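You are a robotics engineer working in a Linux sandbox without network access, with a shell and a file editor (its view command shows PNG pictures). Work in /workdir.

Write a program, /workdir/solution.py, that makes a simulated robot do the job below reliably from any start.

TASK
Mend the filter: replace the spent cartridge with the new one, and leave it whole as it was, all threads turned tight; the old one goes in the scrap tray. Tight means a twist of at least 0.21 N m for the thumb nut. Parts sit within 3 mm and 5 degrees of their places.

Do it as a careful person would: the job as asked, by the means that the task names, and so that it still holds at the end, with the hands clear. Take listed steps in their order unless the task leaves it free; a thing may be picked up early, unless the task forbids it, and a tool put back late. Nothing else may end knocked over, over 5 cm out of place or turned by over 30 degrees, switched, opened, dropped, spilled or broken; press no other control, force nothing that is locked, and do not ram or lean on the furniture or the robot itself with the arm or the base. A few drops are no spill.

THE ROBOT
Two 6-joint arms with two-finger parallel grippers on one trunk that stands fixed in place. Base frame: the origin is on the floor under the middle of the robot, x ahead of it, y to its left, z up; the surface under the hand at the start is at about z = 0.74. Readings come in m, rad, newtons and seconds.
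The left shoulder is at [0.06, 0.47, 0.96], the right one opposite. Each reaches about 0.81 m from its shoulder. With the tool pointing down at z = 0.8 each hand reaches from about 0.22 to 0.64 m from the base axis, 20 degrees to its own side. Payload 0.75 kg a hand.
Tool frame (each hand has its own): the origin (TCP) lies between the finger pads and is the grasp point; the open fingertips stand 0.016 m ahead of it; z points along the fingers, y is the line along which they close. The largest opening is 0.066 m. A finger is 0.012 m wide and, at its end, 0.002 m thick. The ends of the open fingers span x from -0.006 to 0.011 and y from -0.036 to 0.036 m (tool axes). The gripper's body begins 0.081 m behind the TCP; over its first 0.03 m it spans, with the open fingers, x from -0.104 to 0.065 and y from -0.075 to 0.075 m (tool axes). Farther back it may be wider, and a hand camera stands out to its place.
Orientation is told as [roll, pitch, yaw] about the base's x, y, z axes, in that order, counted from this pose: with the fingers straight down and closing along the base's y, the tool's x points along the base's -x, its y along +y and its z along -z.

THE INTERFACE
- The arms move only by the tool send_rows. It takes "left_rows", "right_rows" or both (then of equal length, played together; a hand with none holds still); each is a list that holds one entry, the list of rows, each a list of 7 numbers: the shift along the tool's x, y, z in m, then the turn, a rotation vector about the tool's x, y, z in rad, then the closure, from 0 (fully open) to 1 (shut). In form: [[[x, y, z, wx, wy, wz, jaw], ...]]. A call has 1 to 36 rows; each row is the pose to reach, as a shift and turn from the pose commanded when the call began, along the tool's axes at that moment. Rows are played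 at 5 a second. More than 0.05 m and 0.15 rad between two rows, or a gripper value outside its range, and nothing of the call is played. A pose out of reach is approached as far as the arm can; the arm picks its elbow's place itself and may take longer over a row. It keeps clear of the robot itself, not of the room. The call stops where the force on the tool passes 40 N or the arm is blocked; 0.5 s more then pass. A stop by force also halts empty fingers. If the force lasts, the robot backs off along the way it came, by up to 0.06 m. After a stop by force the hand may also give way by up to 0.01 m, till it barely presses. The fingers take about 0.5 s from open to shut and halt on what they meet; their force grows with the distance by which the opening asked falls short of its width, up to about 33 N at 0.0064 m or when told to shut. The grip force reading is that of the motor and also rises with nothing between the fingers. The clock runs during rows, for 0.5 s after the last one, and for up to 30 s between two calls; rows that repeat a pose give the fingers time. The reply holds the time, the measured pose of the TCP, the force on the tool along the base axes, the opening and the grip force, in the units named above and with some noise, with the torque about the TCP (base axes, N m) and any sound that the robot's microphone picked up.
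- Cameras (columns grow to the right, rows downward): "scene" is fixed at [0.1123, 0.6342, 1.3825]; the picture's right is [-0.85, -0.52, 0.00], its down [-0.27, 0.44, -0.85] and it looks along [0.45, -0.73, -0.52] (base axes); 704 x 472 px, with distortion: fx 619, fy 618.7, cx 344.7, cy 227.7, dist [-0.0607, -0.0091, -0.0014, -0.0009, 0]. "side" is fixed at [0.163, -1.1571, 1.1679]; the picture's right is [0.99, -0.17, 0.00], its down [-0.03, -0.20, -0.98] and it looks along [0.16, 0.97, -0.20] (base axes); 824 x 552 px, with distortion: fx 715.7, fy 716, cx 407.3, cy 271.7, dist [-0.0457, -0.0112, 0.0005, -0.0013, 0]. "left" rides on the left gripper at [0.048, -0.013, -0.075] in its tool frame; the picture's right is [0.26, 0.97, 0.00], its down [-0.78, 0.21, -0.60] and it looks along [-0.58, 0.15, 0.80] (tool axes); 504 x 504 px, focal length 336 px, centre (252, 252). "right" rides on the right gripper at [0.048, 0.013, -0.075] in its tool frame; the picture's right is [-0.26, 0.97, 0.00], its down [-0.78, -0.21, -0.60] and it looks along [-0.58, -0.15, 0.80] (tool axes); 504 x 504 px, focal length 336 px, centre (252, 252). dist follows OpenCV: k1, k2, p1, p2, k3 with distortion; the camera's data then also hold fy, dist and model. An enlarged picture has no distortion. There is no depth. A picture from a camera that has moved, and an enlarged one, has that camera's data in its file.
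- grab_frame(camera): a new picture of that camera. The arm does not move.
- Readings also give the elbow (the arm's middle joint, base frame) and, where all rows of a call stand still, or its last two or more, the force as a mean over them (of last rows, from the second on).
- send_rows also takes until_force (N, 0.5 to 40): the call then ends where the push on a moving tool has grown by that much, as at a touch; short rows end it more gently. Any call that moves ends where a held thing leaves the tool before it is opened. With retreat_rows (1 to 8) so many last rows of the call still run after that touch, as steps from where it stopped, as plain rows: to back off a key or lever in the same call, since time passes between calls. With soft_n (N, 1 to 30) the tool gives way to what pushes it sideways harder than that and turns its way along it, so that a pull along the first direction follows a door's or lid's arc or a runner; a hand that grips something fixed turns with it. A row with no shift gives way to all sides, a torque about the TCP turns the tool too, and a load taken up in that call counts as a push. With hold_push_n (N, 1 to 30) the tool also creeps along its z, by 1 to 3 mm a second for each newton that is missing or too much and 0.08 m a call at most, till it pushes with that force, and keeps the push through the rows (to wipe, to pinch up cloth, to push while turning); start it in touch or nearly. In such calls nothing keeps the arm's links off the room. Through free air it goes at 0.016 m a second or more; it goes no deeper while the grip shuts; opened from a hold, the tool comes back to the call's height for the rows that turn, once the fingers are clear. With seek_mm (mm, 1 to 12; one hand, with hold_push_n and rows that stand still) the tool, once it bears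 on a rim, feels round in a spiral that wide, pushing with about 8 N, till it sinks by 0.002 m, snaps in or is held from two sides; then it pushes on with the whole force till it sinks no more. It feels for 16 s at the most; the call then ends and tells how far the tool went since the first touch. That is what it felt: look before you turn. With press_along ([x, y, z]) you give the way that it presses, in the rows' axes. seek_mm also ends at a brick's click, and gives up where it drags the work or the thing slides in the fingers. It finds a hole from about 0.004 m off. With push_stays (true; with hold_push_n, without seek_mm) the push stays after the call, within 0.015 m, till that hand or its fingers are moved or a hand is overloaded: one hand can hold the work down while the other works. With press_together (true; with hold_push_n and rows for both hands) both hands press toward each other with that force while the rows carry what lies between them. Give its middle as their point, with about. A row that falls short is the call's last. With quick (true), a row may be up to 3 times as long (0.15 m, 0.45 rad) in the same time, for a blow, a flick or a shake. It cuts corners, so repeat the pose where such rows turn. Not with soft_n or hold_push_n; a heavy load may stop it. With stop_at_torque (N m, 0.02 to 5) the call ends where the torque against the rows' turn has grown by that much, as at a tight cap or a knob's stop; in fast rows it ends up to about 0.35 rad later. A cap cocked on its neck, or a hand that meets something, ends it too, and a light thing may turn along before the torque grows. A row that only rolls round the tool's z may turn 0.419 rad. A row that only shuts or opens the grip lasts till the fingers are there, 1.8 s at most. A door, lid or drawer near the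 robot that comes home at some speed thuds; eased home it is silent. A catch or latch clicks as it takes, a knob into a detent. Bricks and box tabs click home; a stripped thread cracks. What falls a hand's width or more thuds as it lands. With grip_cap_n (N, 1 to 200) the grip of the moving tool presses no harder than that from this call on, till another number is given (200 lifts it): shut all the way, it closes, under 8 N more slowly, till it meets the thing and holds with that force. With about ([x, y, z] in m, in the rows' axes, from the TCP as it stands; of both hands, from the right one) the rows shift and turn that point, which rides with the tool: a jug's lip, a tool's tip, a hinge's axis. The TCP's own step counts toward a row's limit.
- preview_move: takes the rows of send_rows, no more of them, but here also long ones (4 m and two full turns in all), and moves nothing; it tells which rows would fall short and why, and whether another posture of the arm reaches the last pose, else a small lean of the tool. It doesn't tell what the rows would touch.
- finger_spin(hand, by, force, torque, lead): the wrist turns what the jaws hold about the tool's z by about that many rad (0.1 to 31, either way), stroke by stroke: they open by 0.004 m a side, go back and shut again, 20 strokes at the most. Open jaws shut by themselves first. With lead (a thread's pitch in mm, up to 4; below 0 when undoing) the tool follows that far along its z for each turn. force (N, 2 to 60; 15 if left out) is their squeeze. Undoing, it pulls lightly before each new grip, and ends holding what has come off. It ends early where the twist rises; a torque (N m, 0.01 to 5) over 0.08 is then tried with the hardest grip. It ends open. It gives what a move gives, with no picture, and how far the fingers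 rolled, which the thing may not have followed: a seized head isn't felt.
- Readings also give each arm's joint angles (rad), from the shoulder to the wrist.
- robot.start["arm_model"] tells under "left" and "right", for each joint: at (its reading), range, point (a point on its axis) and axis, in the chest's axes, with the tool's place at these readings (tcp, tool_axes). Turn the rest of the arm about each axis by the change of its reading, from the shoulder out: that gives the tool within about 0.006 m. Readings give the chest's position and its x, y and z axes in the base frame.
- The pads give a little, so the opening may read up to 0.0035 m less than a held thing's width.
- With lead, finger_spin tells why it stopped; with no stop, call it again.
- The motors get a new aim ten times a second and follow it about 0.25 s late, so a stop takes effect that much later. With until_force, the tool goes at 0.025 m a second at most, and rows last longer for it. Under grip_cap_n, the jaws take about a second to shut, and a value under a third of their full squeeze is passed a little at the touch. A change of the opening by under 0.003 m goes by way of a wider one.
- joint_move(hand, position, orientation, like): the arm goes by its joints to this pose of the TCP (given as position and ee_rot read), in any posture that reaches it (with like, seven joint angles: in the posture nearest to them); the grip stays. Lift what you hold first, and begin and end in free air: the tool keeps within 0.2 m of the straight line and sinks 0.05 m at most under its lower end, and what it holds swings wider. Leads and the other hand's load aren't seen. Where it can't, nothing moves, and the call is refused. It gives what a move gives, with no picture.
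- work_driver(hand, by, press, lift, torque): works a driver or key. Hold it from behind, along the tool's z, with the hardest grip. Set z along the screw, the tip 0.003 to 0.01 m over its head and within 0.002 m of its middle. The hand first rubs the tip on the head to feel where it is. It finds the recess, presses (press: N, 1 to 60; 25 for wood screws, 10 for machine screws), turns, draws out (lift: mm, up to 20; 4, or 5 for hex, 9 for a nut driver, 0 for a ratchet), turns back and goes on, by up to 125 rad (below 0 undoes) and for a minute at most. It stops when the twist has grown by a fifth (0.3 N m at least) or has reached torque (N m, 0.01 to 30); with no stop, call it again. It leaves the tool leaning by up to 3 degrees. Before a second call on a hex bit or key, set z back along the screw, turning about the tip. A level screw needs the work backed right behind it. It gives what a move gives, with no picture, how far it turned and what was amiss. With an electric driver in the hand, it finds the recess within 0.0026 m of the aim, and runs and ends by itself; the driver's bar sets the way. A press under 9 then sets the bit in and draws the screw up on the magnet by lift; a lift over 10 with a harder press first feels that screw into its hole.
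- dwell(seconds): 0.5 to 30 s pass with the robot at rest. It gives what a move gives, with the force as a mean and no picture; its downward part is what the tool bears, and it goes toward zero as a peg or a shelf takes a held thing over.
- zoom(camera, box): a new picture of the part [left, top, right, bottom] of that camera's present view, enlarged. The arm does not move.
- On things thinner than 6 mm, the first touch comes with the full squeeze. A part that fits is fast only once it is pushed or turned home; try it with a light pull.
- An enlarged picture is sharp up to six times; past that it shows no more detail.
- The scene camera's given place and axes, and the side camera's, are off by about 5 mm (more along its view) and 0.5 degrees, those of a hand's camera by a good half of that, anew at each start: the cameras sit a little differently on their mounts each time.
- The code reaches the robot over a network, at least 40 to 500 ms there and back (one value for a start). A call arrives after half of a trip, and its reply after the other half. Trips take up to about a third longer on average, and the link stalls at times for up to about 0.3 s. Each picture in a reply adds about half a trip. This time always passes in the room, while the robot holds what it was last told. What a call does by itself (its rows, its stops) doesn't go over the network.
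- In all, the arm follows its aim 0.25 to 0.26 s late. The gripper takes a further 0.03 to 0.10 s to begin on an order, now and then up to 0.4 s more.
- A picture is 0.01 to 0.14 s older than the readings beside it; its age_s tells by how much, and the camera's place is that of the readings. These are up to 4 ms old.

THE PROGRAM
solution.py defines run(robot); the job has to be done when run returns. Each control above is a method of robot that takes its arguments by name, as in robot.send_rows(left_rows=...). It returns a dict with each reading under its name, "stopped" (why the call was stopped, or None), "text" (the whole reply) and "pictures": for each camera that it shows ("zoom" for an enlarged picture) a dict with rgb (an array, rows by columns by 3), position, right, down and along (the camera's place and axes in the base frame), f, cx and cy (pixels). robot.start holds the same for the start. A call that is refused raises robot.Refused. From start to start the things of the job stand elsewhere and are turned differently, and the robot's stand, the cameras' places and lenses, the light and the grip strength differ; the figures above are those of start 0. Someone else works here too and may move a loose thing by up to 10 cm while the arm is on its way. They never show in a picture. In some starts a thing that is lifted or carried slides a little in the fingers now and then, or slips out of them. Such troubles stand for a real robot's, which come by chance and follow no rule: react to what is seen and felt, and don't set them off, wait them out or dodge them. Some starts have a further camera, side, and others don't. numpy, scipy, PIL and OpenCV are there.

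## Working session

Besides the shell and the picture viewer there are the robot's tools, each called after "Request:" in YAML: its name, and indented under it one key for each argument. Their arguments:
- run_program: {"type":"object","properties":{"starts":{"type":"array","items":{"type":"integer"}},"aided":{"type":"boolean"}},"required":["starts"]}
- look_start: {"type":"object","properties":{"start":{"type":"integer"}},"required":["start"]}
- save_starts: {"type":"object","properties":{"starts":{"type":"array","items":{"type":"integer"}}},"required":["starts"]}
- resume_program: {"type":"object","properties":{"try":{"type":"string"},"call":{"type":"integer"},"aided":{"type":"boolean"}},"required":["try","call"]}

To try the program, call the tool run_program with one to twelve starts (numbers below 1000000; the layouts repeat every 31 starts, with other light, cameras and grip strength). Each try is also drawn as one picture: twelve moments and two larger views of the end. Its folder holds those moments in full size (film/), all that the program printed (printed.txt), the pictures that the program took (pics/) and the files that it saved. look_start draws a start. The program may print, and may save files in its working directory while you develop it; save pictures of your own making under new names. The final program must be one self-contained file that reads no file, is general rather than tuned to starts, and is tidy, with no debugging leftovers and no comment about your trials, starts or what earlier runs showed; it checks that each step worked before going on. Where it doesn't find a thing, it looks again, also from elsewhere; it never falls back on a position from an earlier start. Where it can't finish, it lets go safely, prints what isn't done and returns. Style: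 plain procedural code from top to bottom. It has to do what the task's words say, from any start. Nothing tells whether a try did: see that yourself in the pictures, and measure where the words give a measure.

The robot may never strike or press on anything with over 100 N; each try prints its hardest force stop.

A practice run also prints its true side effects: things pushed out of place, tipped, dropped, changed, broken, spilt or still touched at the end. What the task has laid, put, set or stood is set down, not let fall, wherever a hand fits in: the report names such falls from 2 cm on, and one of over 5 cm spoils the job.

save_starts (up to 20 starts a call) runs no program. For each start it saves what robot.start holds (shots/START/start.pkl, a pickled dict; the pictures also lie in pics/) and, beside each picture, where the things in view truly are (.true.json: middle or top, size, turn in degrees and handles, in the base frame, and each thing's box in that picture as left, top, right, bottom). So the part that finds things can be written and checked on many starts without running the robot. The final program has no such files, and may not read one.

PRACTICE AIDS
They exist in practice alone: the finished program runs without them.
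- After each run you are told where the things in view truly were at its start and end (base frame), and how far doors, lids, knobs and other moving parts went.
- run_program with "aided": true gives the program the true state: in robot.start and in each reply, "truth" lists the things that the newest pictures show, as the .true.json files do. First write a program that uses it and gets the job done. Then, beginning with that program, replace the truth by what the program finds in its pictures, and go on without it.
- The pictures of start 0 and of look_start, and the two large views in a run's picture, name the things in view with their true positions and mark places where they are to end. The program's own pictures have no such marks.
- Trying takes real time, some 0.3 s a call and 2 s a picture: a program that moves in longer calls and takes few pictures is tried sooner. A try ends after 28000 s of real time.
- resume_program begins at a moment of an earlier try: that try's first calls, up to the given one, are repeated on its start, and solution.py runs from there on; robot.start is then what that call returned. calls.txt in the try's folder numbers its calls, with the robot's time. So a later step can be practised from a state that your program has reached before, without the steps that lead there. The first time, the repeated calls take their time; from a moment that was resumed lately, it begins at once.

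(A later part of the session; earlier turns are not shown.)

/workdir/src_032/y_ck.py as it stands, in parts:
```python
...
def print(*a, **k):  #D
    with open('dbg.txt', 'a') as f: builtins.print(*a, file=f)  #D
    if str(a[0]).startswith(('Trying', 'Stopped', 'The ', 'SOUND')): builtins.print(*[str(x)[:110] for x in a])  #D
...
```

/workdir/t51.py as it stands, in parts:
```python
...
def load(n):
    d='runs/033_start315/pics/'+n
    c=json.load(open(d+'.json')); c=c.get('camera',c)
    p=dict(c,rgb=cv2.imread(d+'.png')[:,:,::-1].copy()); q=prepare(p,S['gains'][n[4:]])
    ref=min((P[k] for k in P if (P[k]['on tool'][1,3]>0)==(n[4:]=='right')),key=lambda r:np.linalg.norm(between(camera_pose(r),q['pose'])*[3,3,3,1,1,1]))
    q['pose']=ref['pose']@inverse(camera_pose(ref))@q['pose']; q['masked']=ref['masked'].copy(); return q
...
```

```bash
cd /workdir; cat src/e_look.py; ls runs/036_start325 | head -80; cat vw.py
```

```text
# ---------------------------------------------------------------- looking

# Doubt about an arm's six joint offsets and its shift, before and after it has first seen the filter.
FIRST_DOUBT = np.array([0.012, 0.012, 0.012, 0.03, 0.03, 0.045, 0.015, 0.015, 0.003])
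LATER_DOUBT = np.array([0.003, 0.003, 0.003, 0.008, 0.008, 0.008, 0.002, 0.002, 0.002])


def grab(S, camera):
    return prepare(S['robot'].grab_frame(camera=camera)['pictures'][camera], S['gains'][camera])


def calibrate_mount(S, hand):
    """Finds from the open fingers how the camera really sits on the hand."""
    arm = S[hand]
    picture = grab(S, hand)
    T, match, _ = fit(picture, arm['read'], finger_shape(), np.diag([0.003] * 3 + [0.002] * 3), tries=4)
    print('mount', hand, mm(between(arm['read'], T)), round(match, 2))  #D
    if match > arm.get('mount match', 0.4):
        arm['mount'], arm['mount match'] = inverse(T) @ arm['read'], match


def mask(picture, corners):
    """Rules out what lies behind the hull of some points, given in the camera's frame."""
    hull = cv2.convexHull(np.clip(project(picture, corners), -3e4, 3e4).astype(np.int32))
    cv2.fillConvexPoly(picture['masked'], hull, 1)
    cv2.polylines(picture['masked'], [hull], True, 1, 5)


def photo(S, hand):
    """A picture from a hand, with the camera's corrected pose and the fingers masked."""
    arm = S[hand]
    picture = grab(S, hand)
    picture['on tool'] = arm['mount'] @ inverse(forward(arm, arm['q'])[0]) @ picture['pose']
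    picture['pose'] = true_pose(arm) @ picture['on tool']
    for side in (1, -1):
        corners = (FINGER_HULL + [0, (arm['width'] - OPENING) / 2, 0]) * [1, side, 1]
        mask(picture, apply(inverse(picture['on tool']), corners))
    return picture


def mask_load(S, hand, picture):
    """The picture with the part that the hand holds, if any, masked too."""
    name = S[hand]['holds']
    if name:
        corners = np.vstack([ring(SHAPES[name]['radius'] + 0.003, z, 16) for z in (0, SHAPES[name]['height'])])
        mask(picture, apply(inverse(picture['pose']) @ S['at'][name], corners))
    return picture


def covers(S, *ignored):
    """What may hide an edge: the solids of all known things but the ignored ones."""
    return [(T, SHAPES[name]['solids']) for name, T in S['at'].items() if name not in ignored]


def locate_hand(S, hand, picture, doubt=LATER_DOUBT):
    """Corrects the arm's error from where the filter shows in its picture. Tells whether it did."""
    arm, base = S[hand], S['at']['base']

    def apparent(error):
        return picture['pose'] @ inverse(true_pose(arm, error=error) @ picture['on tool']) @ base

    A = np.stack([between(base, apparent(arm['error'] + e)) / 1e-5 for e in 1e-5 * np.eye(9)], 1) * doubt
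    T, match, count = fit(picture, base, assembled(S['mounted']), np.linalg.cholesky(A @ A.T),
                          covers(S, 'base', *S['mounted']), tries=5 if doubt is FIRST_DOUBT else 2)
    before = true_pose(arm)  #D
    good = match > 0.33 and count > 100
    if good:
        for _ in range(3):
            arm['error'] = arm['error'] + doubt * (np.linalg.pinv(A) @ between(apparent(arm['error']), T))
        picture['pose'] = true_pose(arm) @ picture['on tool']
    print('  hand', hand, 'fix', mm(miss(true_pose(arm), before)), 'match %.2f' % match, count); show(S, picture, 'locate')  #D
    return good


def outlook(arm, angle):
    """A pose high over the table, turned by angle from straight ahead toward the robot's middle."""
    shoulder = arm['points'][1]
    ahead = np.array([np.cos(angle), -np.sign(shoulder[1]) * np.sin(angle), 0])
    return tool_pose(arm, shoulder * [1, 1, 0] + 0.3 * ahead + UP * (TABLE + 0.29), -0.15)


def sight(S, hand, tilt, doubt=LATER_DOUBT):
    """Brings an empty hand to a view of the filter and corrects the arm's error there."""
    arm, foot = S[hand], S['at']['base'][:3, 3]
    ahead = turn(UP * heading(arm, foot))[:, 0]
    for back, height in ((0.04, 0.2), (0.09, 0.24), (0.14, 0.22)):
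        back += 0.05 * (doubt is FIRST_DOUBT) + 0.9 * height * np.tan(min(tilt, 0.7))
        travel(S, hand, tool_pose(arm, foot - back * ahead + UP * height, min(tilt, 0.7)))
        if locate_hand(S, hand, photo(S, hand), doubt):
            return
    raise Unfinished('the %s hand cannot make out the filter' % hand)


def spot_filter(S, picture):
    """Takes the filter's place from a picture, if it shows there."""
    spread = np.diag([0.008, 0.008, 0.004, 0.025, 0.025, 0.15])
    places = candidates(picture, SHAPES['base']['patches'], count=2)
    fits = [fit(picture, pose(place, turn(UP * yaw)), assembled(S['mounted']), spread, tries=1)
            for place, _ in places for yaw in np.arange(-1.2, 1.8, 0.4)]
    T, match, count = max(fits, key=lambda result: result[1] * result[2], default=(None, 0, 0))
    print('filter', T if T is None else mm(T[:3, 3]), round(match, 2), count)  #D
    if match < 0.38 or count < 200:
        return False
    eye, ray = picture['pose'][:3, 3], T[:3, 3] - picture['pose'][:3, 3]
    S['at']['base'] = upright(pose(eye + ray * (TABLE - eye[2]) / ray[2], T[:3, :3]))
    for name, z in S['mounted'].items():
        S['at'][name] = shifted(S['at']['base'], UP * z)
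    return True


def find_filter(S):
    for camera, picture in sorted(S['robot'].start['pictures'].items()):
        if camera not in HANDS and spot_filter(S, prepare(picture, S['gains'][camera])):
            return
    for hand in HANDS:
        for angle in (0.6, 1.0, 0.2):
            travel(S, hand, outlook(S[hand], angle))
            if spot_filter(S, photo(S, hand)):
                return
        park(S, hand)
    raise Unfinished('the filter was not found')


def measure(S, picture, name, expected, doubt):
    """The pose of a part that is within about doubt of where it is expected, and its match."""
    height, standing = SHAPES[name]['height'], lean(expected) < 0.01
    if standing:
        spread = pivoted([doubt, doubt, 0.003], [0.015, 0.015], 0.0)
    else:
        spread = pivoted([0.8 * doubt, doubt, doubt], [min(1.8 * doubt / height, 0.2)] * 2, height / 2)
    T, match, count = fit(picture, expected, shape_seen(picture, name, expected), spread, covers(S, name), tries=2)
    print('  see', name, mm(miss(T, expected))[:5], 'match %.2f' % match, count, 'lean %.2f low %.3f' % (lean(T), lowest(name, T) - TABLE))  #D
    if standing:
        likely, T = abs(T[2, 3] - expected[2, 3]) < 0.012 and lean(T) < 0.1, pose(T[:3, 3])
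    else:
        likely = lowest(name, T) > TABLE - 0.055 * np.linalg.norm((picture['pose'] - T)[:3, 3])
    return (T, match) if likely and match > (0.32 if name == 'nut' else 0.36) and count > 40 else (None, 0.0)


def measure_tray(S, picture, place):
    """The pose of the tray that stands near a place, and its match."""
    spread = np.diag([0.008, 0.008, 0.002, 0.01, 0.01, 0.15])
    fits = [fit(picture, pose(place, turn(UP * yaw)), SHAPES['tray'], spread, covers(S), tries=1)
            for yaw in np.arange(8) * np.pi / 8]
    T, match, count = max(fits, key=lambda result: result[1] * result[2])
    print('  tray fit', mm(T[:3, 3]), 'yaw %.2f match %.2f' % (np.arctan2(T[1, 0], T[0, 0]), match), count)  #D
    return upright(T), match * min(count / 120, 1)


def nut_posture(S, picture, place, angles=(0.0, 0.72, np.pi / 2, np.pi)):
    """The pose of the nut that rests on a place, leant by about one of the angles, and its match."""
    finds = []
    for angle in angles:
        free = np.sin(angle) > 0.01
        spread = pivoted([0.004] * 3, [0.25 if free else 0.02, 0.1 if free else 0.02], SHAPES['nut']['height'] / 2)
        for yaw in np.arange(8 if free else 1) * np.pi / 4:
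            T, match, count = fit(picture, resting('nut', place, angle, yaw), all_round('nut'), spread,
                                  covers(S, 'nut'), tries=2)
            if match > 0.38:
                merit = (match - 0.3) * count - 1500 * abs(lowest('nut', T) - place[2])
                finds.append((merit, T if angle else pose(T[:3, 3]), match))
    print('  posture', [(int(m), round(float(lean(T)), 2), round(float(k), 2)) for m, T, k in sorted(finds, key=lambda f: -f[0])[:4]])  #D
    return max(finds, key=lambda found: found[0], default=(0, None, 0.0))[1:]


def identify(S, picture, name, place):
    """The pose of a thing whose colours show at a place on the table, and the match of its outline."""
    if name == 'tray':
        return measure_tray(S, picture, place)
    if name == 'nut':
        return pose(place), nut_posture(S, picture, place)[1]
    return measure(S, picture, name, pose(place), 0.006)


def open_ground(S, margin):
    """The cells in reach on which a thing may rest.

    They lie at the filter, in the tray, or by no more than a margin off the ground that has been seen bare.
    """
    labels = cv2.connectedComponents(S['bare'].astype(np.uint8))[1]
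    table = labels == np.bincount(labels[S['bare']], minlength=1).argmax()
    allowed = depth_in(~table) - depth_in(table) < margin
    for other in {'base', 'tray'} & set(S['at']):
        allowed |= distances(S['at'][other][:3, 3]) < 0.11
    span = np.minimum(*(distances(S[hand]['points'][1]) for hand in HANDS))
    return allowed & (distances(S['at']['base'][:3, 3]) > 0.045) & (span < 0.68)


def in_sight(S, picture, name):
    """The cells over which the middle of a standing thing would not be hidden by another."""
    points = GRID.reshape(-1, 3) + UP * SHAPES[name]['height'] / 2
    behind = [hidden(apply(inverse(T), points), apply(inverse(T), picture['pose'][:3, 3]), solids)
              for T, solids in covers(S, name)]
    return ~np.any(behind, 0).reshape(GRID.shape[:2])


def spot_thing(S, pictures, name):
    """Takes the place of a thing that stands on the table from the picture that shows it best."""
    shape, finds = SHAPES[name], []
    least_score, least_match = {'tray': (0.75, 0.3), 'nut': (0.85, 0.42)}.get(name, (0.5, 0.47))
    # Other small black things are about, so the nut is sought only where the table was bare and is so no more.
    ground = open_ground(S, -0.012) & ~S['clear'] if name == 'nut' else open_ground(S, shape['radius'] + 0.012)
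    for picture in pictures:
        allowed = ground & (in_sight(S, picture, name) | (name == 'tray'))
        for place, score in candidates(picture, shape['patches'], allowed, 4, max(shape['radius'], 0.035)):
            print('  candidate', name, mm(place), round(score, 2))  #D
            if score > least_score:
                T, match = identify(S, picture, name, place)
                finds += [(match * score, T)] * int(match > least_match)
    if finds:
        S['at'][name] = at_height(max(finds, key=lambda found: found[0])[1], TABLE)
    return bool(finds)


def can_lie(S, name, T, ground):
    """Whether a long part at T has its middle over the ground and stays out of the filter's body."""
    core = apply(inverse(S['at']['base']) @ T, column(0, SHAPES[name]['height']))
    radius, _, top = np.array(SHAPES['base']['solids'][0]) + SHAPES[name]['radius'] - 0.012
    return (ground[distances(middle(name, T)) < GRID_STEP].any()
            and not np.any((np.hypot(core[:, 0], core[:, 1]) < radius) & (core[:, 2] < top)))


def spot_fallen(S, pictures, name):
    """Takes the pose of a long part that lies on its side from the picture that shows it best."""
    ground, finds = open_ground(S, 0.0), []
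    for picture in pictures if 'colours' in SHAPES[name] else ():
        guesses = [(score, resting(name, place, np.pi / 2, yaw)) for yaw in np.arange(16) * np.pi / 8
                   for place, score in candidates(picture, lying_patches(name, yaw), ground, 2)]
        for score, guess in sorted(guesses, key=lambda guess: -guess[0])[:8]:
            T, match = measure(S, picture, name, guess, 0.008)
            if match * score > 0.35 and can_lie(S, name, T, ground):
                sunk, ray = max(TABLE - lowest(name, T), 0), picture['pose'][:3, 3] - middle(name, T)
                finds.append((match * score - 4 * sunk, shifted(T, ray * sunk / ray[2])))
    print('  fallen', [(round(m, 2), mm(middle(name, T))) for m, T in sorted(finds, key=lambda f: -f[0])[:3]])  #D
    if finds:
        S['at'][name] = max(finds, key=lambda found: found[0])[1]
    return bool(finds)


def table_shares(S, picture):
    """How much each cell looks like bare table, or -1 where it is unseen or too far off to be placed well.

    Glare counts as table only in front of the white leaflet.
    """
    maps = colour_maps(picture)
    shares = np.where(GRID[..., 0] < S['at']['base'][0, 3] + BEHIND,
                      on_grid(picture, maps['table'], 0, -1.0), on_grid(picture, maps['green'], 0, -1.0))
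    return np.where(distances(picture['pose'][:3, 3]) < 0.5, shares, -1.0)


def survey(S, hand, angles=(1.0, 0.6, 0.2)):
    """Looks over a hand's side of the table and returns the pictures.

    It notes where the table is clear now, and where it has ever been seen bare.
    """
    pictures = []
    for angle in angles:
        travel(S, hand, outlook(S[hand], angle))
        pictures.append(mask_load(S, hand, photo(S, hand)))
        show(S, pictures[-1], 'survey')  #D
    shares = np.max([table_shares(S, picture) for picture in pictures], 0)
    S['clear'] = np.where(shares < 0, S['clear'], shares > 0.5)
    S['bare'] = S['bare'] | S['clear']
    return pictures


def find(S, hand, name):
    """Finds a thing on the table anew, with this hand's camera or else with the other's too."""
    for angles in ((1.0, 0.6, 0.2), (0.0, 0.4, 0.8, 1.2)):
        pictures = survey(S, hand, angles)
        if spot_thing(S, pictures, name):
            return
        park(S, hand)
        more = survey(S, OTHER[hand], angles)
        park(S, OTHER[hand])
        if spot_thing(S, more, name) or spot_fallen(S, pictures + more, name):
            return
    raise Unfinished('the %s was not found' % NAMES[name])


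def park(S, hand):
    travel(S, hand, outlook(S[hand], 0.5))


def ground_is(picture, place, colour, radius):
    """Whether all that a picture shows of the ground round a place has the colour."""
    shares = on_grid(picture, colour_maps(picture)[colour], 0, -1.0)
    shares = shares[(distances(place) < radius) & (shares >= 0)]
    print('  ground', colour, len(shares), round(float(shares.mean()), 2) if len(shares) else None)  #D
    return np.sum(shares < 0.5) <= 3 + 0.1 * len(shares)


calls.txt
ck_step0.pkl
ck_step1.pkl
ck_step2.pkl
ck_step3.pkl
d001.jpg
d002.jpg
d003.jpg
d004.jpg
d005.jpg
d006.jpg
d007.jpg
d008.jpg
d009.jpg
d010.jpg
d011.jpg
d012.jpg
d013.jpg
d014.jpg
d015.jpg
d016.jpg
d017.jpg
d018.jpg
d019.jpg
d020.jpg
d021.jpg
d022.jpg
d023.jpg
d024.jpg
d025.jpg
d026.jpg
d027.jpg
d028.jpg
d029.jpg
d030.jpg
d031.jpg
d032.jpg
d033.jpg
d034.jpg
d035.jpg
d036.jpg
d037.jpg
d038.jpg
d039.jpg
d040.jpg
d041.jpg
d042.jpg
d043.jpg
d044.jpg
d045.jpg
d046.jpg
d047.jpg
d048.jpg
d049.jpg
d050.jpg
d051.jpg
d052.jpg
d053.jpg
d054.jpg
d055.jpg
d056.jpg
d057.jpg
d058.jpg
d059.jpg
d060.jpg
d061.jpg
d062.jpg
d063.jpg
d064.jpg
d065.jpg
d066.jpg
d067.jpg
d068.jpg
d069.jpg
d070.jpg
d071.jpg
d072.jpg
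d073.jpg
d074.jpg
d075.jpg
# vw.py run:n run:n ... -> tiles of debug pictures;  vw.py -l run  lists them
import sys,cv2,pickle,numpy as np
if sys.argv[1]=='-l':
    for r in sys.argv[2:]:
        L=pickle.load(open(f'/workdir/runs/{r}/log.pkl','rb')); out=[]; last=None
        for e in L:
            if e.get('kind')=='pic':
                if e['name']!=last and e['name'] not in('locate','grip'): out.append('%d:%s'%(e['n'],e['name']))
                last=e['name']
        print(r,' '.join(out[-40:]))
else:
    ims=[]
    for a in sys.argv[1:]:
        r,ns=a.split(':')
        for n in ns.split(','): ims.append(cv2.resize(cv2.imread(f'/workdir/runs/{r}/d{int(n):03d}.jpg'),(500,500),interpolation=cv2.INTER_AREA))
    c=4 if len(ims)>3 else len(ims)
    while len(ims)%c: ims.append(ims[0]*0)
    cv2.imwrite('/workdir/v/a.png',np.vstack([np.hstack(ims[k:k+c]) for k in range(0,len(ims),c)]))
```

```bash
cd /workdir; python3 vw.py -l 036_start325 | tail -50; grep -n -v "^  see new" runs/036_start325/dbg.txt | cut -c1-200 | sed -n 150,290p
```

```text
036_start325 3:survey 8:survey 19:left nut 20:survey 24:bell 30:left bell 31:survey 35:spent 41:left spent 42:survey 46:new 49:mishap 51:on rod? 52:survey 62:new 66:mishap 68:on rod? 69:survey 79:new 81:mishap 82:survey 86:new 88:mishap 89:survey 93:new 95:mishap 96:survey 100:new 102:mishap 103:survey 107:new 109:mishap 110:survey 114:new
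201:      TRUE new [-118.0, -45.0, 47.0] yaw 99.0 tilt 0 mine-true [-2.0, 1.5, 1.5] t 273.3
202:STOP ['chest position: [-0.0, -0.0, 0.9599]', 'chest axes: [[1.0, 0.0, 0.0], [0.0, 1.0, 0.0], [0.0, 0.0, 1.0]]', 'stopped in row 11 (left hand): the held thing left the tool; the commanded pose is
203:Trying again: stopped in row 11 (left hand): the held thing left the tool; the commanded pose is now the measured one
204:   truth [('new cartridge', [0.343, -0.028, 0.765], 87), ('filter bell', [0.433, 0.27, 0.792], 0), ('thumb nut', [0.43, 0.18, 0.75], 0), ('spent cartridge', [0.425, -0.188, 0.791], 0), ('scrap tra
205:  swing [ 1.1   0.67  0.94  0.    1.4  -0.  ] [ 0.    0.    0.02 -0.01 -0.01  0.  ] None 280.4
206:  hand left fix [0.6, 0.4, -0.5, -2.1, 0.0, -1.0] match 0.56 379
209:  candidate new [310.0, 32.5, 740.0] 0.8
211:  candidate new [347.1, 10.7, 740.0] 0.7
213:  candidate new [494.4, -125.0, 740.0] 0.68
215:  candidate new [487.5, 83.8, 740.0] 0.67
217:  candidate new [514.2, 180.0, 740.0] 0.72
219:  candidate new [615.4, 192.3, 740.0] 0.68
221:  candidate new [504.3, 89.3, 740.0] 0.65
223:  candidate new [562.6, 190.0, 740.0] 0.65
225:  candidate new [629.0, 460.0, 740.0] 0.76
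227:  candidate new [730.0, 474.3, 740.0] 0.73
229:  candidate new [683.3, 465.8, 740.0] 0.71
231:  candidate new [632.0, 220.0, 740.0] 0.68
233:  candidate new [300.0, -60.0, 740.0] 0.72
235:  candidate new [547.7, 113.8, 740.0] 0.69
237:  candidate new [476.7, -50.8, 740.0] 0.69
239:  candidate new [487.5, -132.5, 740.0] 0.69
241:  candidate new [506.3, -243.7, 740.0] 0.71
243:  candidate new [636.0, -240.0, 740.0] 0.66
245:  candidate new [500.0, -187.5, 740.0] 0.65
247:  candidate new [501.0, -143.0, 740.0] 0.65
249:  candidate new [628.0, -253.0, 740.0] 0.72
251:  candidate new [682.9, -220.0, 740.0] 0.66
253:  candidate new [593.8, -265.0, 740.0] 0.65
255:  candidate new [292.5, -345.0, 740.0] 0.6
305:  fallen [(np.float64(0.65), [346.8, -25.4, 766.3]), (np.float64(0.65), [346.8, -25.4, 766.3]), (np.float64(0.59), [354.3, -23.2, 765.8])]
306:grip new left cost 4.77 tilt 2.10 roll 0.75 lean 1.50 [-92.9, -44.6, 26.3]
307:grip new left cost 4.77 tilt 2.10 roll 0.75 lean 1.50 [-92.9, -44.6, 26.3]
308:  swing [ 0.93 -0.11  2.31 -0.13  0.24  0.04] [-0.    0.   -0.    0.    0.01 -0.  ] None 328.8
309:  swing [ 0.93 -0.13  2.3  -0.13  0.24  0.04] [ 0.    0.02  0.01 -0.01  0.    0.01] None 329.7
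310:  hand left fix [-4.4, 1.7, 1.2, 4.8, -3.3, -6.0] match 0.54 360
311:  swing [ 0.93 -0.11  2.29 -0.15  0.25  0.06] [ 0.    0.    0.02 -0.02 -0.    0.02] None 330.9
312:  step [-4.2, -11.2, 0.0]
315:      TRUE new [-93.0, -55.0, 25.0] yaw 65.0 tilt 88 mine-true [-5.1, 1.0, 0.9] t 341.7
316:  grip new [-9.9, -2.7, -9.3, -14.0, 105.7] match 0.50 w 0.0457 tilt 2.21
317:      TRUE new [-93.0, -55.0, 237.0] yaw 66.0 tilt 87 mine-true [-16.1, 2.1, 5.9] t 346.1
318:spot new [-89.8, 560.8, 0.0] margins [15.1, 30.2, 779.5, 104.8, 447.9, 654.7, 204.5, 340.0, 655.2] merit 0.004 roll 0.0 trouble 0.00
319:  grip new [-3.8, -5.5, 6.1, -67.1, 46.9] match 0.50 w 0.0457 tilt 2.25
320:      TRUE new [-86.0, 564.0, 185.0] yaw 107.0 tilt 86 mine-true [3.1, -2.8, 9.7] t 354.6
321:  ground table 0 None
322:  swing [-0.35 -0.16  2.59 -0.07  0.05 -0.03] [ 0.    0.   -0.   -0.04  0.02  0.03] None 357.0
323:  swing [-0.34  0.05  2.66 -0.04 -0.25 -0.06] [ 0.   -0.   -0.    0.02  0.01 -0.02] None 358.2
324:STOP ['chest position: [-0.0, -0.0, 0.9599]', 'chest axes: [[1.0, 0.0, 0.0], [0.0, 1.0, 0.0], [0.0, 0.0, 1.0]]', 'stopped in row 3 (left hand): the held thing left the tool; the commanded pose is 
325:Trying again: stopped in row 3 (left hand): the held thing left the tool; the commanded pose is now the measured one
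326:   truth [('new cartridge', [0.336, 0.593, 0.763], 90), ('filter bell', [0.433, 0.27, 0.792], 0), ('thumb nut', [0.43, 0.18, 0.75], 0), ('spent cartridge', [0.425, -0.188, 0.791], 0), ('scrap tray
327:  swing [-0.35 -0.03  2.65 -0.06 -0.18 -0.04] [ 0.    0.02  0.01  0.    0.   -0.01] None 362.7
328:  swing [-0.34 -0.32  2.56 -0.08  0.2  -0.02] [-0.    0.02  0.02 -0.02 -0.    0.02] None 363.9
329:  swing [-0.36 -0.12  2.05  0.    1.12 -0.  ] [-0.    0.    0.02  0.   -0.   -0.  ] None 367.2
330:  hand left fix [3.5, -1.6, -1.6, -7.1, -1.5, 6.0] match 0.60 379
333:  candidate new [498.3, -129.2, 740.0] 0.69
335:  candidate new [485.0, 85.0, 740.0] 0.67
337:  candidate new [493.0, -60.0, 740.0] 0.65
339:  candidate new [405.0, 117.5, 740.0] 0.65
341:  candidate new [514.2, 180.0, 740.0] 0.72
343:  candidate new [617.5, 194.4, 740.0] 0.69
345:  candidate new [505.0, 87.5, 740.0] 0.66
347:  candidate new [560.3, 190.3, 740.0] 0.66
349:  candidate new [632.5, 460.0, 740.0] 0.76
351:  candidate new [337.5, 567.5, 740.0] 0.76
353:  candidate new [724.0, 475.0, 740.0] 0.72
355:  candidate new [670.0, 465.0, 740.0] 0.72
357:  candidate new [547.3, 112.7, 740.0] 0.7
359:  candidate new [476.7, -50.8, 740.0] 0.69
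361:  candidate new [485.8, -134.2, 740.0] 0.68
363:  candidate new [571.0, 139.0, 740.0] 0.66
365:  candidate new [508.0, -245.0, 740.0] 0.71
367:  candidate new [636.2, -239.6, 740.0] 0.66
369:  candidate new [500.0, -187.5, 740.0] 0.66
371:  candidate new [500.0, -140.0, 740.0] 0.65
373:  candidate new [631.4, -253.6, 740.0] 0.72
375:  candidate new [680.8, -219.2, 740.0] 0.66
377:  candidate new [595.0, -264.2, 740.0] 0.64
379:  candidate new [292.5, -345.0, 740.0] 0.6
429:  fallen [(np.float64(0.56), [346.0, 595.8, 765.5]), (np.float64(0.37), [432.5, 98.0, 768.0]), (np.float64(0.25), [410.5, 48.9, 779.8])]
430:grip new left cost 2.66 tilt 1.11 roll 0.11 lean 1.56 [-93.7, 576.6, 25.5]
431:grip new left cost 2.66 tilt 1.11 roll 0.11 lean 1.56 [-93.7, 576.6, 25.5]
432:  swing [ 0.93 -0.11  2.3  -0.13  0.25  0.03] [ 0.    0.    0.   -0.01  0.    0.02] None 416.6
433:  swing [ 0.92 -0.12  2.29 -0.13  0.25  0.04] [ 0.    0.02  0.01  0.    0.   -0.01] None 417.4
434:  hand left fix [-3.9, 1.3, 0.1, 6.2, -2.1, -5.1] match 0.57 387
435:  swing [ 0.92 -0.14  2.28 -0.09  0.26 -0.01] [ 0.    0.02  0.01 -0.01  0.01  0.01] None 418.6
436:  step [-0.0, 0.0, 0.0]
439:STOP ['chest axes: [[1.0, 0.0, 0.0001], [0.0, 1.0, 0.0001], [-0.0001, -0.0001, 1.0]]', 'stops so far: 1, the hardest at 43 N', 'stopped in row 5 (left hand): the force on the tool passed its limit
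440:Trying again: stopped in row 5 (left hand): the force on the tool passed its limit at 43 N (the readings are from after the stop); the commanded pose is now the measured one
441:   truth [('new cartridge', [0.336, 0.593, 0.763], 90), ('filter bell', [0.433, 0.27, 0.792], 0), ('thumb nut', [0.43, 0.18, 0.75], 0), ('spent cartridge', [0.425, -0.188, 0.791], 0), ('scrap tray
442:grip new left cost 2.68 tilt 1.13 roll 0.09 lean 1.58 [-95.1, 578.4, 24.2]
443:grip new left cost 2.68 tilt 1.13 roll 0.09 lean 1.58 [-95.1, 578.4, 24.2]
444:  swing [-0.45 -0.05  1.99  0.    1.1  -0.  ] [ 0.    0.02 -0.   -0.01  0.    0.  ] None 432.7
445:  swing [ 0.92 -0.1   2.29 -0.11  0.24  0.02] [-0.    0.    0.    0.    0.01 -0.  ] None 446.1
446:  swing [ 0.92 -0.11  2.28 -0.11  0.25  0.03] [ 0.    0.02  0.01 -0.    0.   -0.  ] None 447.0
447:  hand left fix [0.1, 0.1, -0.2, 0.5, -1.1, 0.8] match 0.57 385
448:  swing [ 0.91 -0.13  2.27 -0.08  0.26 -0.01] [ 0.    0.02  0.01  0.01  0.   -0.02] None 448.2
449:  step [-0.0, 0.0, 0.0]
452:STOP ['chest axes: [[1.0, -0.0001, 0.0001], [0.0001, 1.0, 0.0001], [-0.0001, -0.0001, 1.0]]', 'stops so far: 2, the hardest at 57 N', 'stopped in row 5 (left hand): the force on the tool passed it
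453:Trying again: stopped in row 5 (left hand): the force on the tool passed its limit at 57 N (the readings are from after the stop); the commanded pose is now the measured one
454:   truth [('new cartridge', [0.336, 0.593, 0.763], 90), ('filter bell', [0.433, 0.27, 0.792], 0), ('thumb nut', [0.43, 0.18, 0.75], 0), ('spent cartridge', [0.425, -0.188, 0.791], 0), ('scrap tray
455:grip new left cost 2.67 tilt 1.12 roll 0.08 lean 1.57 [-95.4, 579.3, 23.6]
456:grip new left cost 2.67 tilt 1.12 roll 0.08 lean 1.57 [-95.4, 579.3, 23.6]
457:  swing [-0.45 -0.05  1.99  0.    1.1  -0.  ] [ 0.    0.02  0.   -0.    0.   -0.  ] None 462.5
458:  swing [ 0.92 -0.1   2.29 -0.11  0.24  0.02] [-0.    0.    0.    0.01  0.01 -0.01] None 475.9
459:  swing [ 0.92 -0.11  2.28 -0.11  0.25  0.02] [-0.    0.02  0.01 -0.    0.   -0.  ] None 476.8
460:  hand left fix [-0.5, -0.3, 0.1, -0.5, -0.8, 0.5] match 0.58 385
461:  swing [ 0.91 -0.13  2.27 -0.08  0.26 -0.02] [ 0.    0.02  0.01  0.01  0.01 -0.01] None 478.0
462:  step [-0.0, 0.0, 0.0]
465:STOP ['chest axes: [[1.0, -0.0001, 0.0001], [0.0001, 1.0, 0.0001], [-0.0001, -0.0001, 1.0]]', 'stops so far: 3, the hardest at 57 N', 'stopped in row 5 (left hand): the force on the tool passed it
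466:Trying again: stopped in row 5 (left hand): the force on the tool passed its limit at 45 N (the readings are from after the stop); the commanded pose is now the measured one
467:   truth [('new cartridge', [0.336, 0.593, 0.763], 90), ('filter bell', [0.433, 0.27, 0.792], 0), ('thumb nut', [0.43, 0.18, 0.75], 0), ('spent cartridge', [0.425, -0.188, 0.791], 0), ('scrap tray
468:grip new left cost 2.65 tilt 1.11 roll 0.08 lean 1.56 [-96.0, 579.7, 23.0]
469:grip new left cost 2.65 tilt 1.11 roll 0.08 lean 1.56 [-96.0, 579.7, 23.0]
470:  swing [-0.45 -0.05  2.    0.    1.1  -0.  ] [ 0.    0.02  0.   -0.    0.   -0.  ] None 492.4
471:  swing [ 0.92 -0.1   2.29 -0.11  0.24  0.01] [-0.    0.    0.    0.    0.01  0.  ] None 505.9
472:  swing [ 0.91 -0.11  2.28 -0.1   0.25  0.02] [ 0.    0.02  0.01  0.    0.   -0.01] None 506.7
473:  hand left fix [-0.1, -0.0, -0.2, 0.9, -0.5, -0.2] match 0.58 385
474:  swing [ 0.91 -0.13  2.27 -0.07  0.26 -0.02] [ 0.    0.02  0.02 -0.01 -0.    0.01] None 508.0
475:  step [-0.0, 0.0, 0.0]
478:STOP ['chest axes: [[1.0, -0.0001, 0.0001], [0.0001, 1.0, 0.0001], [-0.0001, -0.0001, 1.0]]', 'stops so far: 4, the hardest at 58 N', 'stopped in row 5 (left hand): the force on the tool passed it
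479:Trying again: stopped in row 5 (left hand): the force on the tool passed its limit at 58 N (the readings are from after the stop); the commanded pose is now the measured one
480:   truth [('new cartridge', [0.336, 0.593, 0.763], 90), ('filter bell', [0.433, 0.27, 0.792], 0), ('thumb nut', [0.43, 0.18, 0.75], 0), ('spent cartridge', [0.425, -0.188, 0.791], 0), ('scrap tray
481:grip new left cost 2.67 tilt 1.12 roll 0.08 lean 1.57 [-96.8, 579.7, 23.1]
482:grip new left cost 2.67 tilt 1.12 roll 0.08 lean 1.57 [-96.8, 579.7, 23.1]
483:  swing [-0.45 -0.06  2.    0.    1.1  -0.  ] [ 0.    0.02  0.   -0.    0.   -0.  ] None 522.3
484:  swing [ 0.92 -0.1   2.29 -0.1   0.24  0.02] [-0.    0.    0.   -0.    0.01  0.  ] None 535.7
485:  swing [ 0.91 -0.11  2.28 -0.1   0.25  0.01] [ 0.    0.02  0.01  0.    0.01 -0.  ] None 536.6
486:  hand left fix [-0.0, 0.0, 0.0, -0.7, -0.1, 1.3] match 0.59 387
487:  swing [ 0.91 -0.13  2.27 -0.07  0.26 -0.02] [-0.    0.02  0.02  0.01 -0.   -0.01] None 537.7
488:  step [-0.0, 0.0, 0.0]
491:STOP ['chest axes: [[1.0, -0.0001, 0.0], [0.0001, 1.0, 0.0], [0.0, 0.0, 1.0]]', 'stops so far: 5, the hardest at 58 N', 'stopped in row 5 (left hand): the force on the tool passed its limit at 56 
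492:Trying again: stopped in row 5 (left hand): the force on the tool passed its limit at 56 N (the readings are from after the stop); the commanded pose is now the measured one
493:   truth [('new cartridge', [0.336, 0.593, 0.763], 90), ('filter bell', [0.433, 0.27, 0.792], 0), ('thumb nut', [0.43, 0.18, 0.75], 0), ('spent cartridge', [0.425, -0.188, 0.791], 0), ('scrap tray
494:grip new left cost 2.66 tilt 1.12 roll 0.08 lean 1.57 [-97.3, 579.7, 24.0]
495:grip new left cost 2.66 tilt 1.12 roll 0.08 lean 1.57 [-97.3, 579.7, 24.0]
496:  swing [-0.45 -0.06  2.    0.    1.1  -0.  ] [ 0.    0.02  0.   -0.    0.   -0.01] None 552.3
497:  swing [ 0.92 -0.1   2.29 -0.1   0.24  0.01] [-0.    0.    0.    0.    0.01  0.  ] None 565.9
498:  swing [ 0.91 -0.11  2.28 -0.1   0.25  0.01] [-0.    0.02  0.01 -0.    0.   -0.  ] None 566.8
499:  hand left fix [-0.1, 0.2, 0.0, 0.3, -0.4, 0.1] match 0.58 385
500:  swing [ 0.91 -0.13  2.27 -0.07  0.25 -0.02] [ 0.    0.02  0.01  0.01  0.01 -0.01] None 568.0
501:  step [-0.0, 0.0, 0.0]
```

```bash
cd /workdir; python3 vw.py 036_start325:64,65,66,69,79,80,81,82; cat > t60.py <<'E'
import pickle,numpy as np
np.set_printoptions(precision=3,suppress=True,linewidth=200)
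L=pickle.load(open('runs/036_start325/log.pkl','rb'))
for e in L:
    if e.get('kind')=='move' and 345<e['t']<435:
        print(round(e['t'],1),e['hand'],'q',e['q'],'aim',e['aim'],'w',e['w'][:3],'tcp',e['tcp'][:3,3],'z',e['tcp'][:3,2],e['stopped'] and e['stopped'][:40])
E
python3 t60.py; python3 - <<'E'
import pickle,glob
import numpy as np
s=pickle.load(open(sorted(glob.glob('/workdir/shots/*/start.pkl'))[0],'rb'))
print(s['arm_model']['left'])
E
```

```text
346.1 left q [ 1.214  0.605  1.058 -0.569  1.1    0.956] aim [ 1.213  0.581  1.052 -0.573  1.095  0.957] w [ 1.1 -2.9 -1.8] tcp [ 0.36  -0.042  0.987] z [ 0.537 -0.195 -0.821] None
354.6 left q [-0.337 -0.316  2.485 -0.096  0.33   0.002] aim [-0.344 -0.329  2.478 -0.061  0.329 -0.041] w [ 1.2  1.  -2.2] tcp [0.378 0.593 0.938] z [ 0.557  0.21  -0.804] None
355.9 left q [-0.336 -0.312  2.486 -0.108  0.327  0.012] aim [-0.348 -0.314  2.483 -0.056  0.324 -0.042] w [0.3 0.3 1.2] tcp [0.378 0.594 0.937] z [ 0.554  0.213 -0.805] None
359.2 left q [-0.342  0.112  2.673 -0.045 -0.304 -0.052] aim [-0.338  0.101  2.667 -0.023 -0.306 -0.069] w [-0.3 -2.1 -2.2] tcp [0.369 0.591 0.816] z [ 0.571  0.215 -0.793] stopped in row 3 (left hand): the held t
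360.9 left q [-0.341  0.11   2.672 -0.03  -0.307 -0.064] aim [-0.338  0.101  2.667 -0.023 -0.306 -0.069] w [ 0.43  0.55 -2.68] tcp [0.37  0.592 0.817] z [ 0.574  0.22  -0.789] None
361.7 left q [-0.344  0.093  2.669 -0.042 -0.304 -0.054] aim [-0.341  0.084  2.66  -0.017 -0.305 -0.074] w [-0.5  0.6 -3.2] tcp [0.372 0.593 0.823] z [ 0.586  0.223 -0.779] None
365.4 left q [-0.342 -0.368  2.521 -0.093  0.305 -0.007] aim [-0.352 -0.371  2.516 -0.045  0.307 -0.058] w [-0.1  0.2  0.6] tcp [0.372 0.592 0.945] z [ 0.587  0.222 -0.778] None
372.4 left q [ 0.906  0.51   1.253 -0.072  1.215 -0.021] aim [ 0.905  0.504  1.236 -0.071  1.219 -0.018] w [-2.95  3.71 -0.88] tcp [0.396 0.071 0.944] z [ 0.102 -0.121 -0.987] None
376.3 left q [ 1.054 -0.082  1.784 -0.061  1.587 -0.003] aim [ 1.053 -0.088  1.774 -0.063  1.59  -0.007] w [-0.6  0.5 -0.8] tcp [0.221 0.218 1.03 ] z [-0.08   0.122 -0.989] None
378.8 left q [ 0.653 -0.089  1.803 -0.065  1.587 -0.007] aim [ 0.652 -0.107  1.795 -0.063  1.588 -0.007] w [ 0.7 -1.1  0.1] tcp [0.308 0.301 1.027] z [-0.129  0.091 -0.988] None
381.2 left q [ 0.243 -0.11   1.822 -0.065  1.59  -0.017] aim [ 0.245 -0.124  1.813 -0.064  1.587 -0.015] w [ 0.9  0.  -0.6] tcp [0.353 0.411 1.029] z [-0.155  0.033 -0.987] None
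385.1 left q [ 0.552 -0.097  1.81  -0.064  1.584 -0.007] aim [ 0.551 -0.112  1.8   -0.063  1.588 -0.008] w [ 0.6  0.2 -0.2] tcp [0.323 0.326 1.028] z [-0.135  0.075 -0.988] None
387.6 right q [ 1.045 -0.073  1.785 -0.028  1.571  0.087] aim [ 1.05  -0.103  1.788 -0.029  1.567  0.086] w [-0.9 -1.4 -1.4] tcp [ 0.225 -0.216  1.027] z [-0.089 -0.137 -0.987] None
390.0 right q [ 0.643 -0.093  1.808 -0.03   1.568  0.086] aim [ 0.644 -0.122  1.809 -0.029  1.565  0.08 ] w [-0.6  0.7 -0.7] tcp [ 0.31  -0.3    1.027] z [-0.134 -0.093 -0.987] None
392.4 right q [ 0.229 -0.116  1.838 -0.031  1.563  0.073] aim [ 0.231 -0.138  1.826 -0.031  1.564  0.068] w [-1.  -1.1 -2.5] tcp [ 0.354 -0.411  1.025] z [-0.161 -0.033 -0.986] None
394.9 right q [ 0.538 -0.1    1.819 -0.028  1.567  0.081] aim [ 0.542 -0.126  1.814 -0.03   1.565  0.078] w [ 0.7  1.  -0.6] tcp [ 0.325 -0.326  1.026] z [-0.147 -0.079 -0.986] None
407.8 left q [ 1.055 -0.075  1.784 -0.063  1.59  -0.006] aim [ 1.053 -0.088  1.774 -0.063  1.59  -0.007] w [-0.3 -0.6 -0.8] tcp [0.221 0.218 1.028] z [-0.083  0.131 -0.988] None
410.2 left q [ 0.653 -0.092  1.805 -0.062  1.588 -0.009] aim [ 0.652 -0.107  1.795 -0.063  1.588 -0.007] w [ 1.3 -0.1 -0.3] tcp [0.307 0.301 1.028] z [-0.13   0.089 -0.988] None
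412.7 left q [ 0.244 -0.105  1.818 -0.066  1.59  -0.019] aim [ 0.245 -0.124  1.813 -0.064  1.587 -0.015] w [ 1.1 -0.2 -0.8] tcp [0.354 0.411 1.028] z [-0.156  0.034 -0.987] None
415.5 left q [ 0.878 -0.161  2.282 -0.099  0.41   0.046] aim [ 0.875 -0.16   2.278 -0.086  0.4    0.026] w [ 0.4 -0.6  1.9] tcp [0.319 0.191 0.948] z [ 0.38  -0.431 -0.818] None
423.8 left q [-0.42   0.508  1.752 -0.03   1.337  0.007] aim [-0.419  0.49   1.75  -0.03   1.334  0.015] w [-2.4 -0.7  0.4] tcp [0.381 0.616 0.828] z [-0.387 -0.214 -0.897] None
425.1 left q [-0.42   0.508  1.752 -0.03   1.337  0.007] aim [-0.419  0.49   1.75  -0.03   1.334  0.015] w [-1.48 -0.09  0.01] tcp [0.381 0.616 0.828] z [-0.387 -0.214 -0.897] None
427.2 left q [-0.436  0.51   1.773 -0.016  1.29  -0.108] aim [-0.436  0.498  1.77  -0.016  1.292 -0.108] w [-1.4 -0.5  3.2] tcp [0.38  0.618 0.82 ] z [-0.359 -0.223 -0.906] stopped in row 5 (left hand): the force 
428.7 left q [-0.435  0.51   1.773 -0.018  1.291 -0.107] aim [-0.436  0.498  1.77  -0.016  1.292 -0.108] w [-1.39 -0.51  1.78] tcp [0.38  0.618 0.82 ] z [-0.361 -0.221 -0.906] None
431.3 left q [-0.429  0.312  1.637 -0.028  1.627 -0.073] aim [-0.435  0.296  1.638 -0.02   1.625 -0.091] w [-0.2  1.2 -0.1] tcp [0.381 0.618 0.94 ] z [-0.368 -0.212 -0.905] None
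{'at': [1.04615, 0.19705, 0.0, 1.2343, -0.00035, 1.72648, 1.04266], 'range': [[-3.05433, 3.05433], [-1.81514, 1.22173], [0.0, 0.0], [0.03491, 3.10669], [-3.05433, 3.05433], [-1.8326, 2.19911], [-3.05433, 3.05433]], 'point': [[0.06, 0.47, -0.0481], [0.06, 0.47, 0.0], [0.06, 0.47, 0.0], [0.1187, 0.3686, 0.2825], [0.2179, 0.1972, 0.3103], [0.2675, 0.1115, 0.3242], [0.2666, 0.113, 0.2195]], 'axis': [[0.0, 0.0, -1.0], [0.8655, 0.5008, 0.0], [0.0, 0.0, 0.0], [0.8655, 0.5008, 0.0], [-0.496, 0.8571, -0.1389], [0.8655, 0.5009, 0.0004], [0.0078, -0.0143, 0.9999]], 'slides': [False, False, False, False, False, False, False], 'tcp': [0.266, 0.1143, 0.1245], 'tool_axes': [[-1.0, 0.0027, 0.0071], [0.0028, 0.9999, 0.0142], [-0.0071, 0.0143, -0.9999]]}
```

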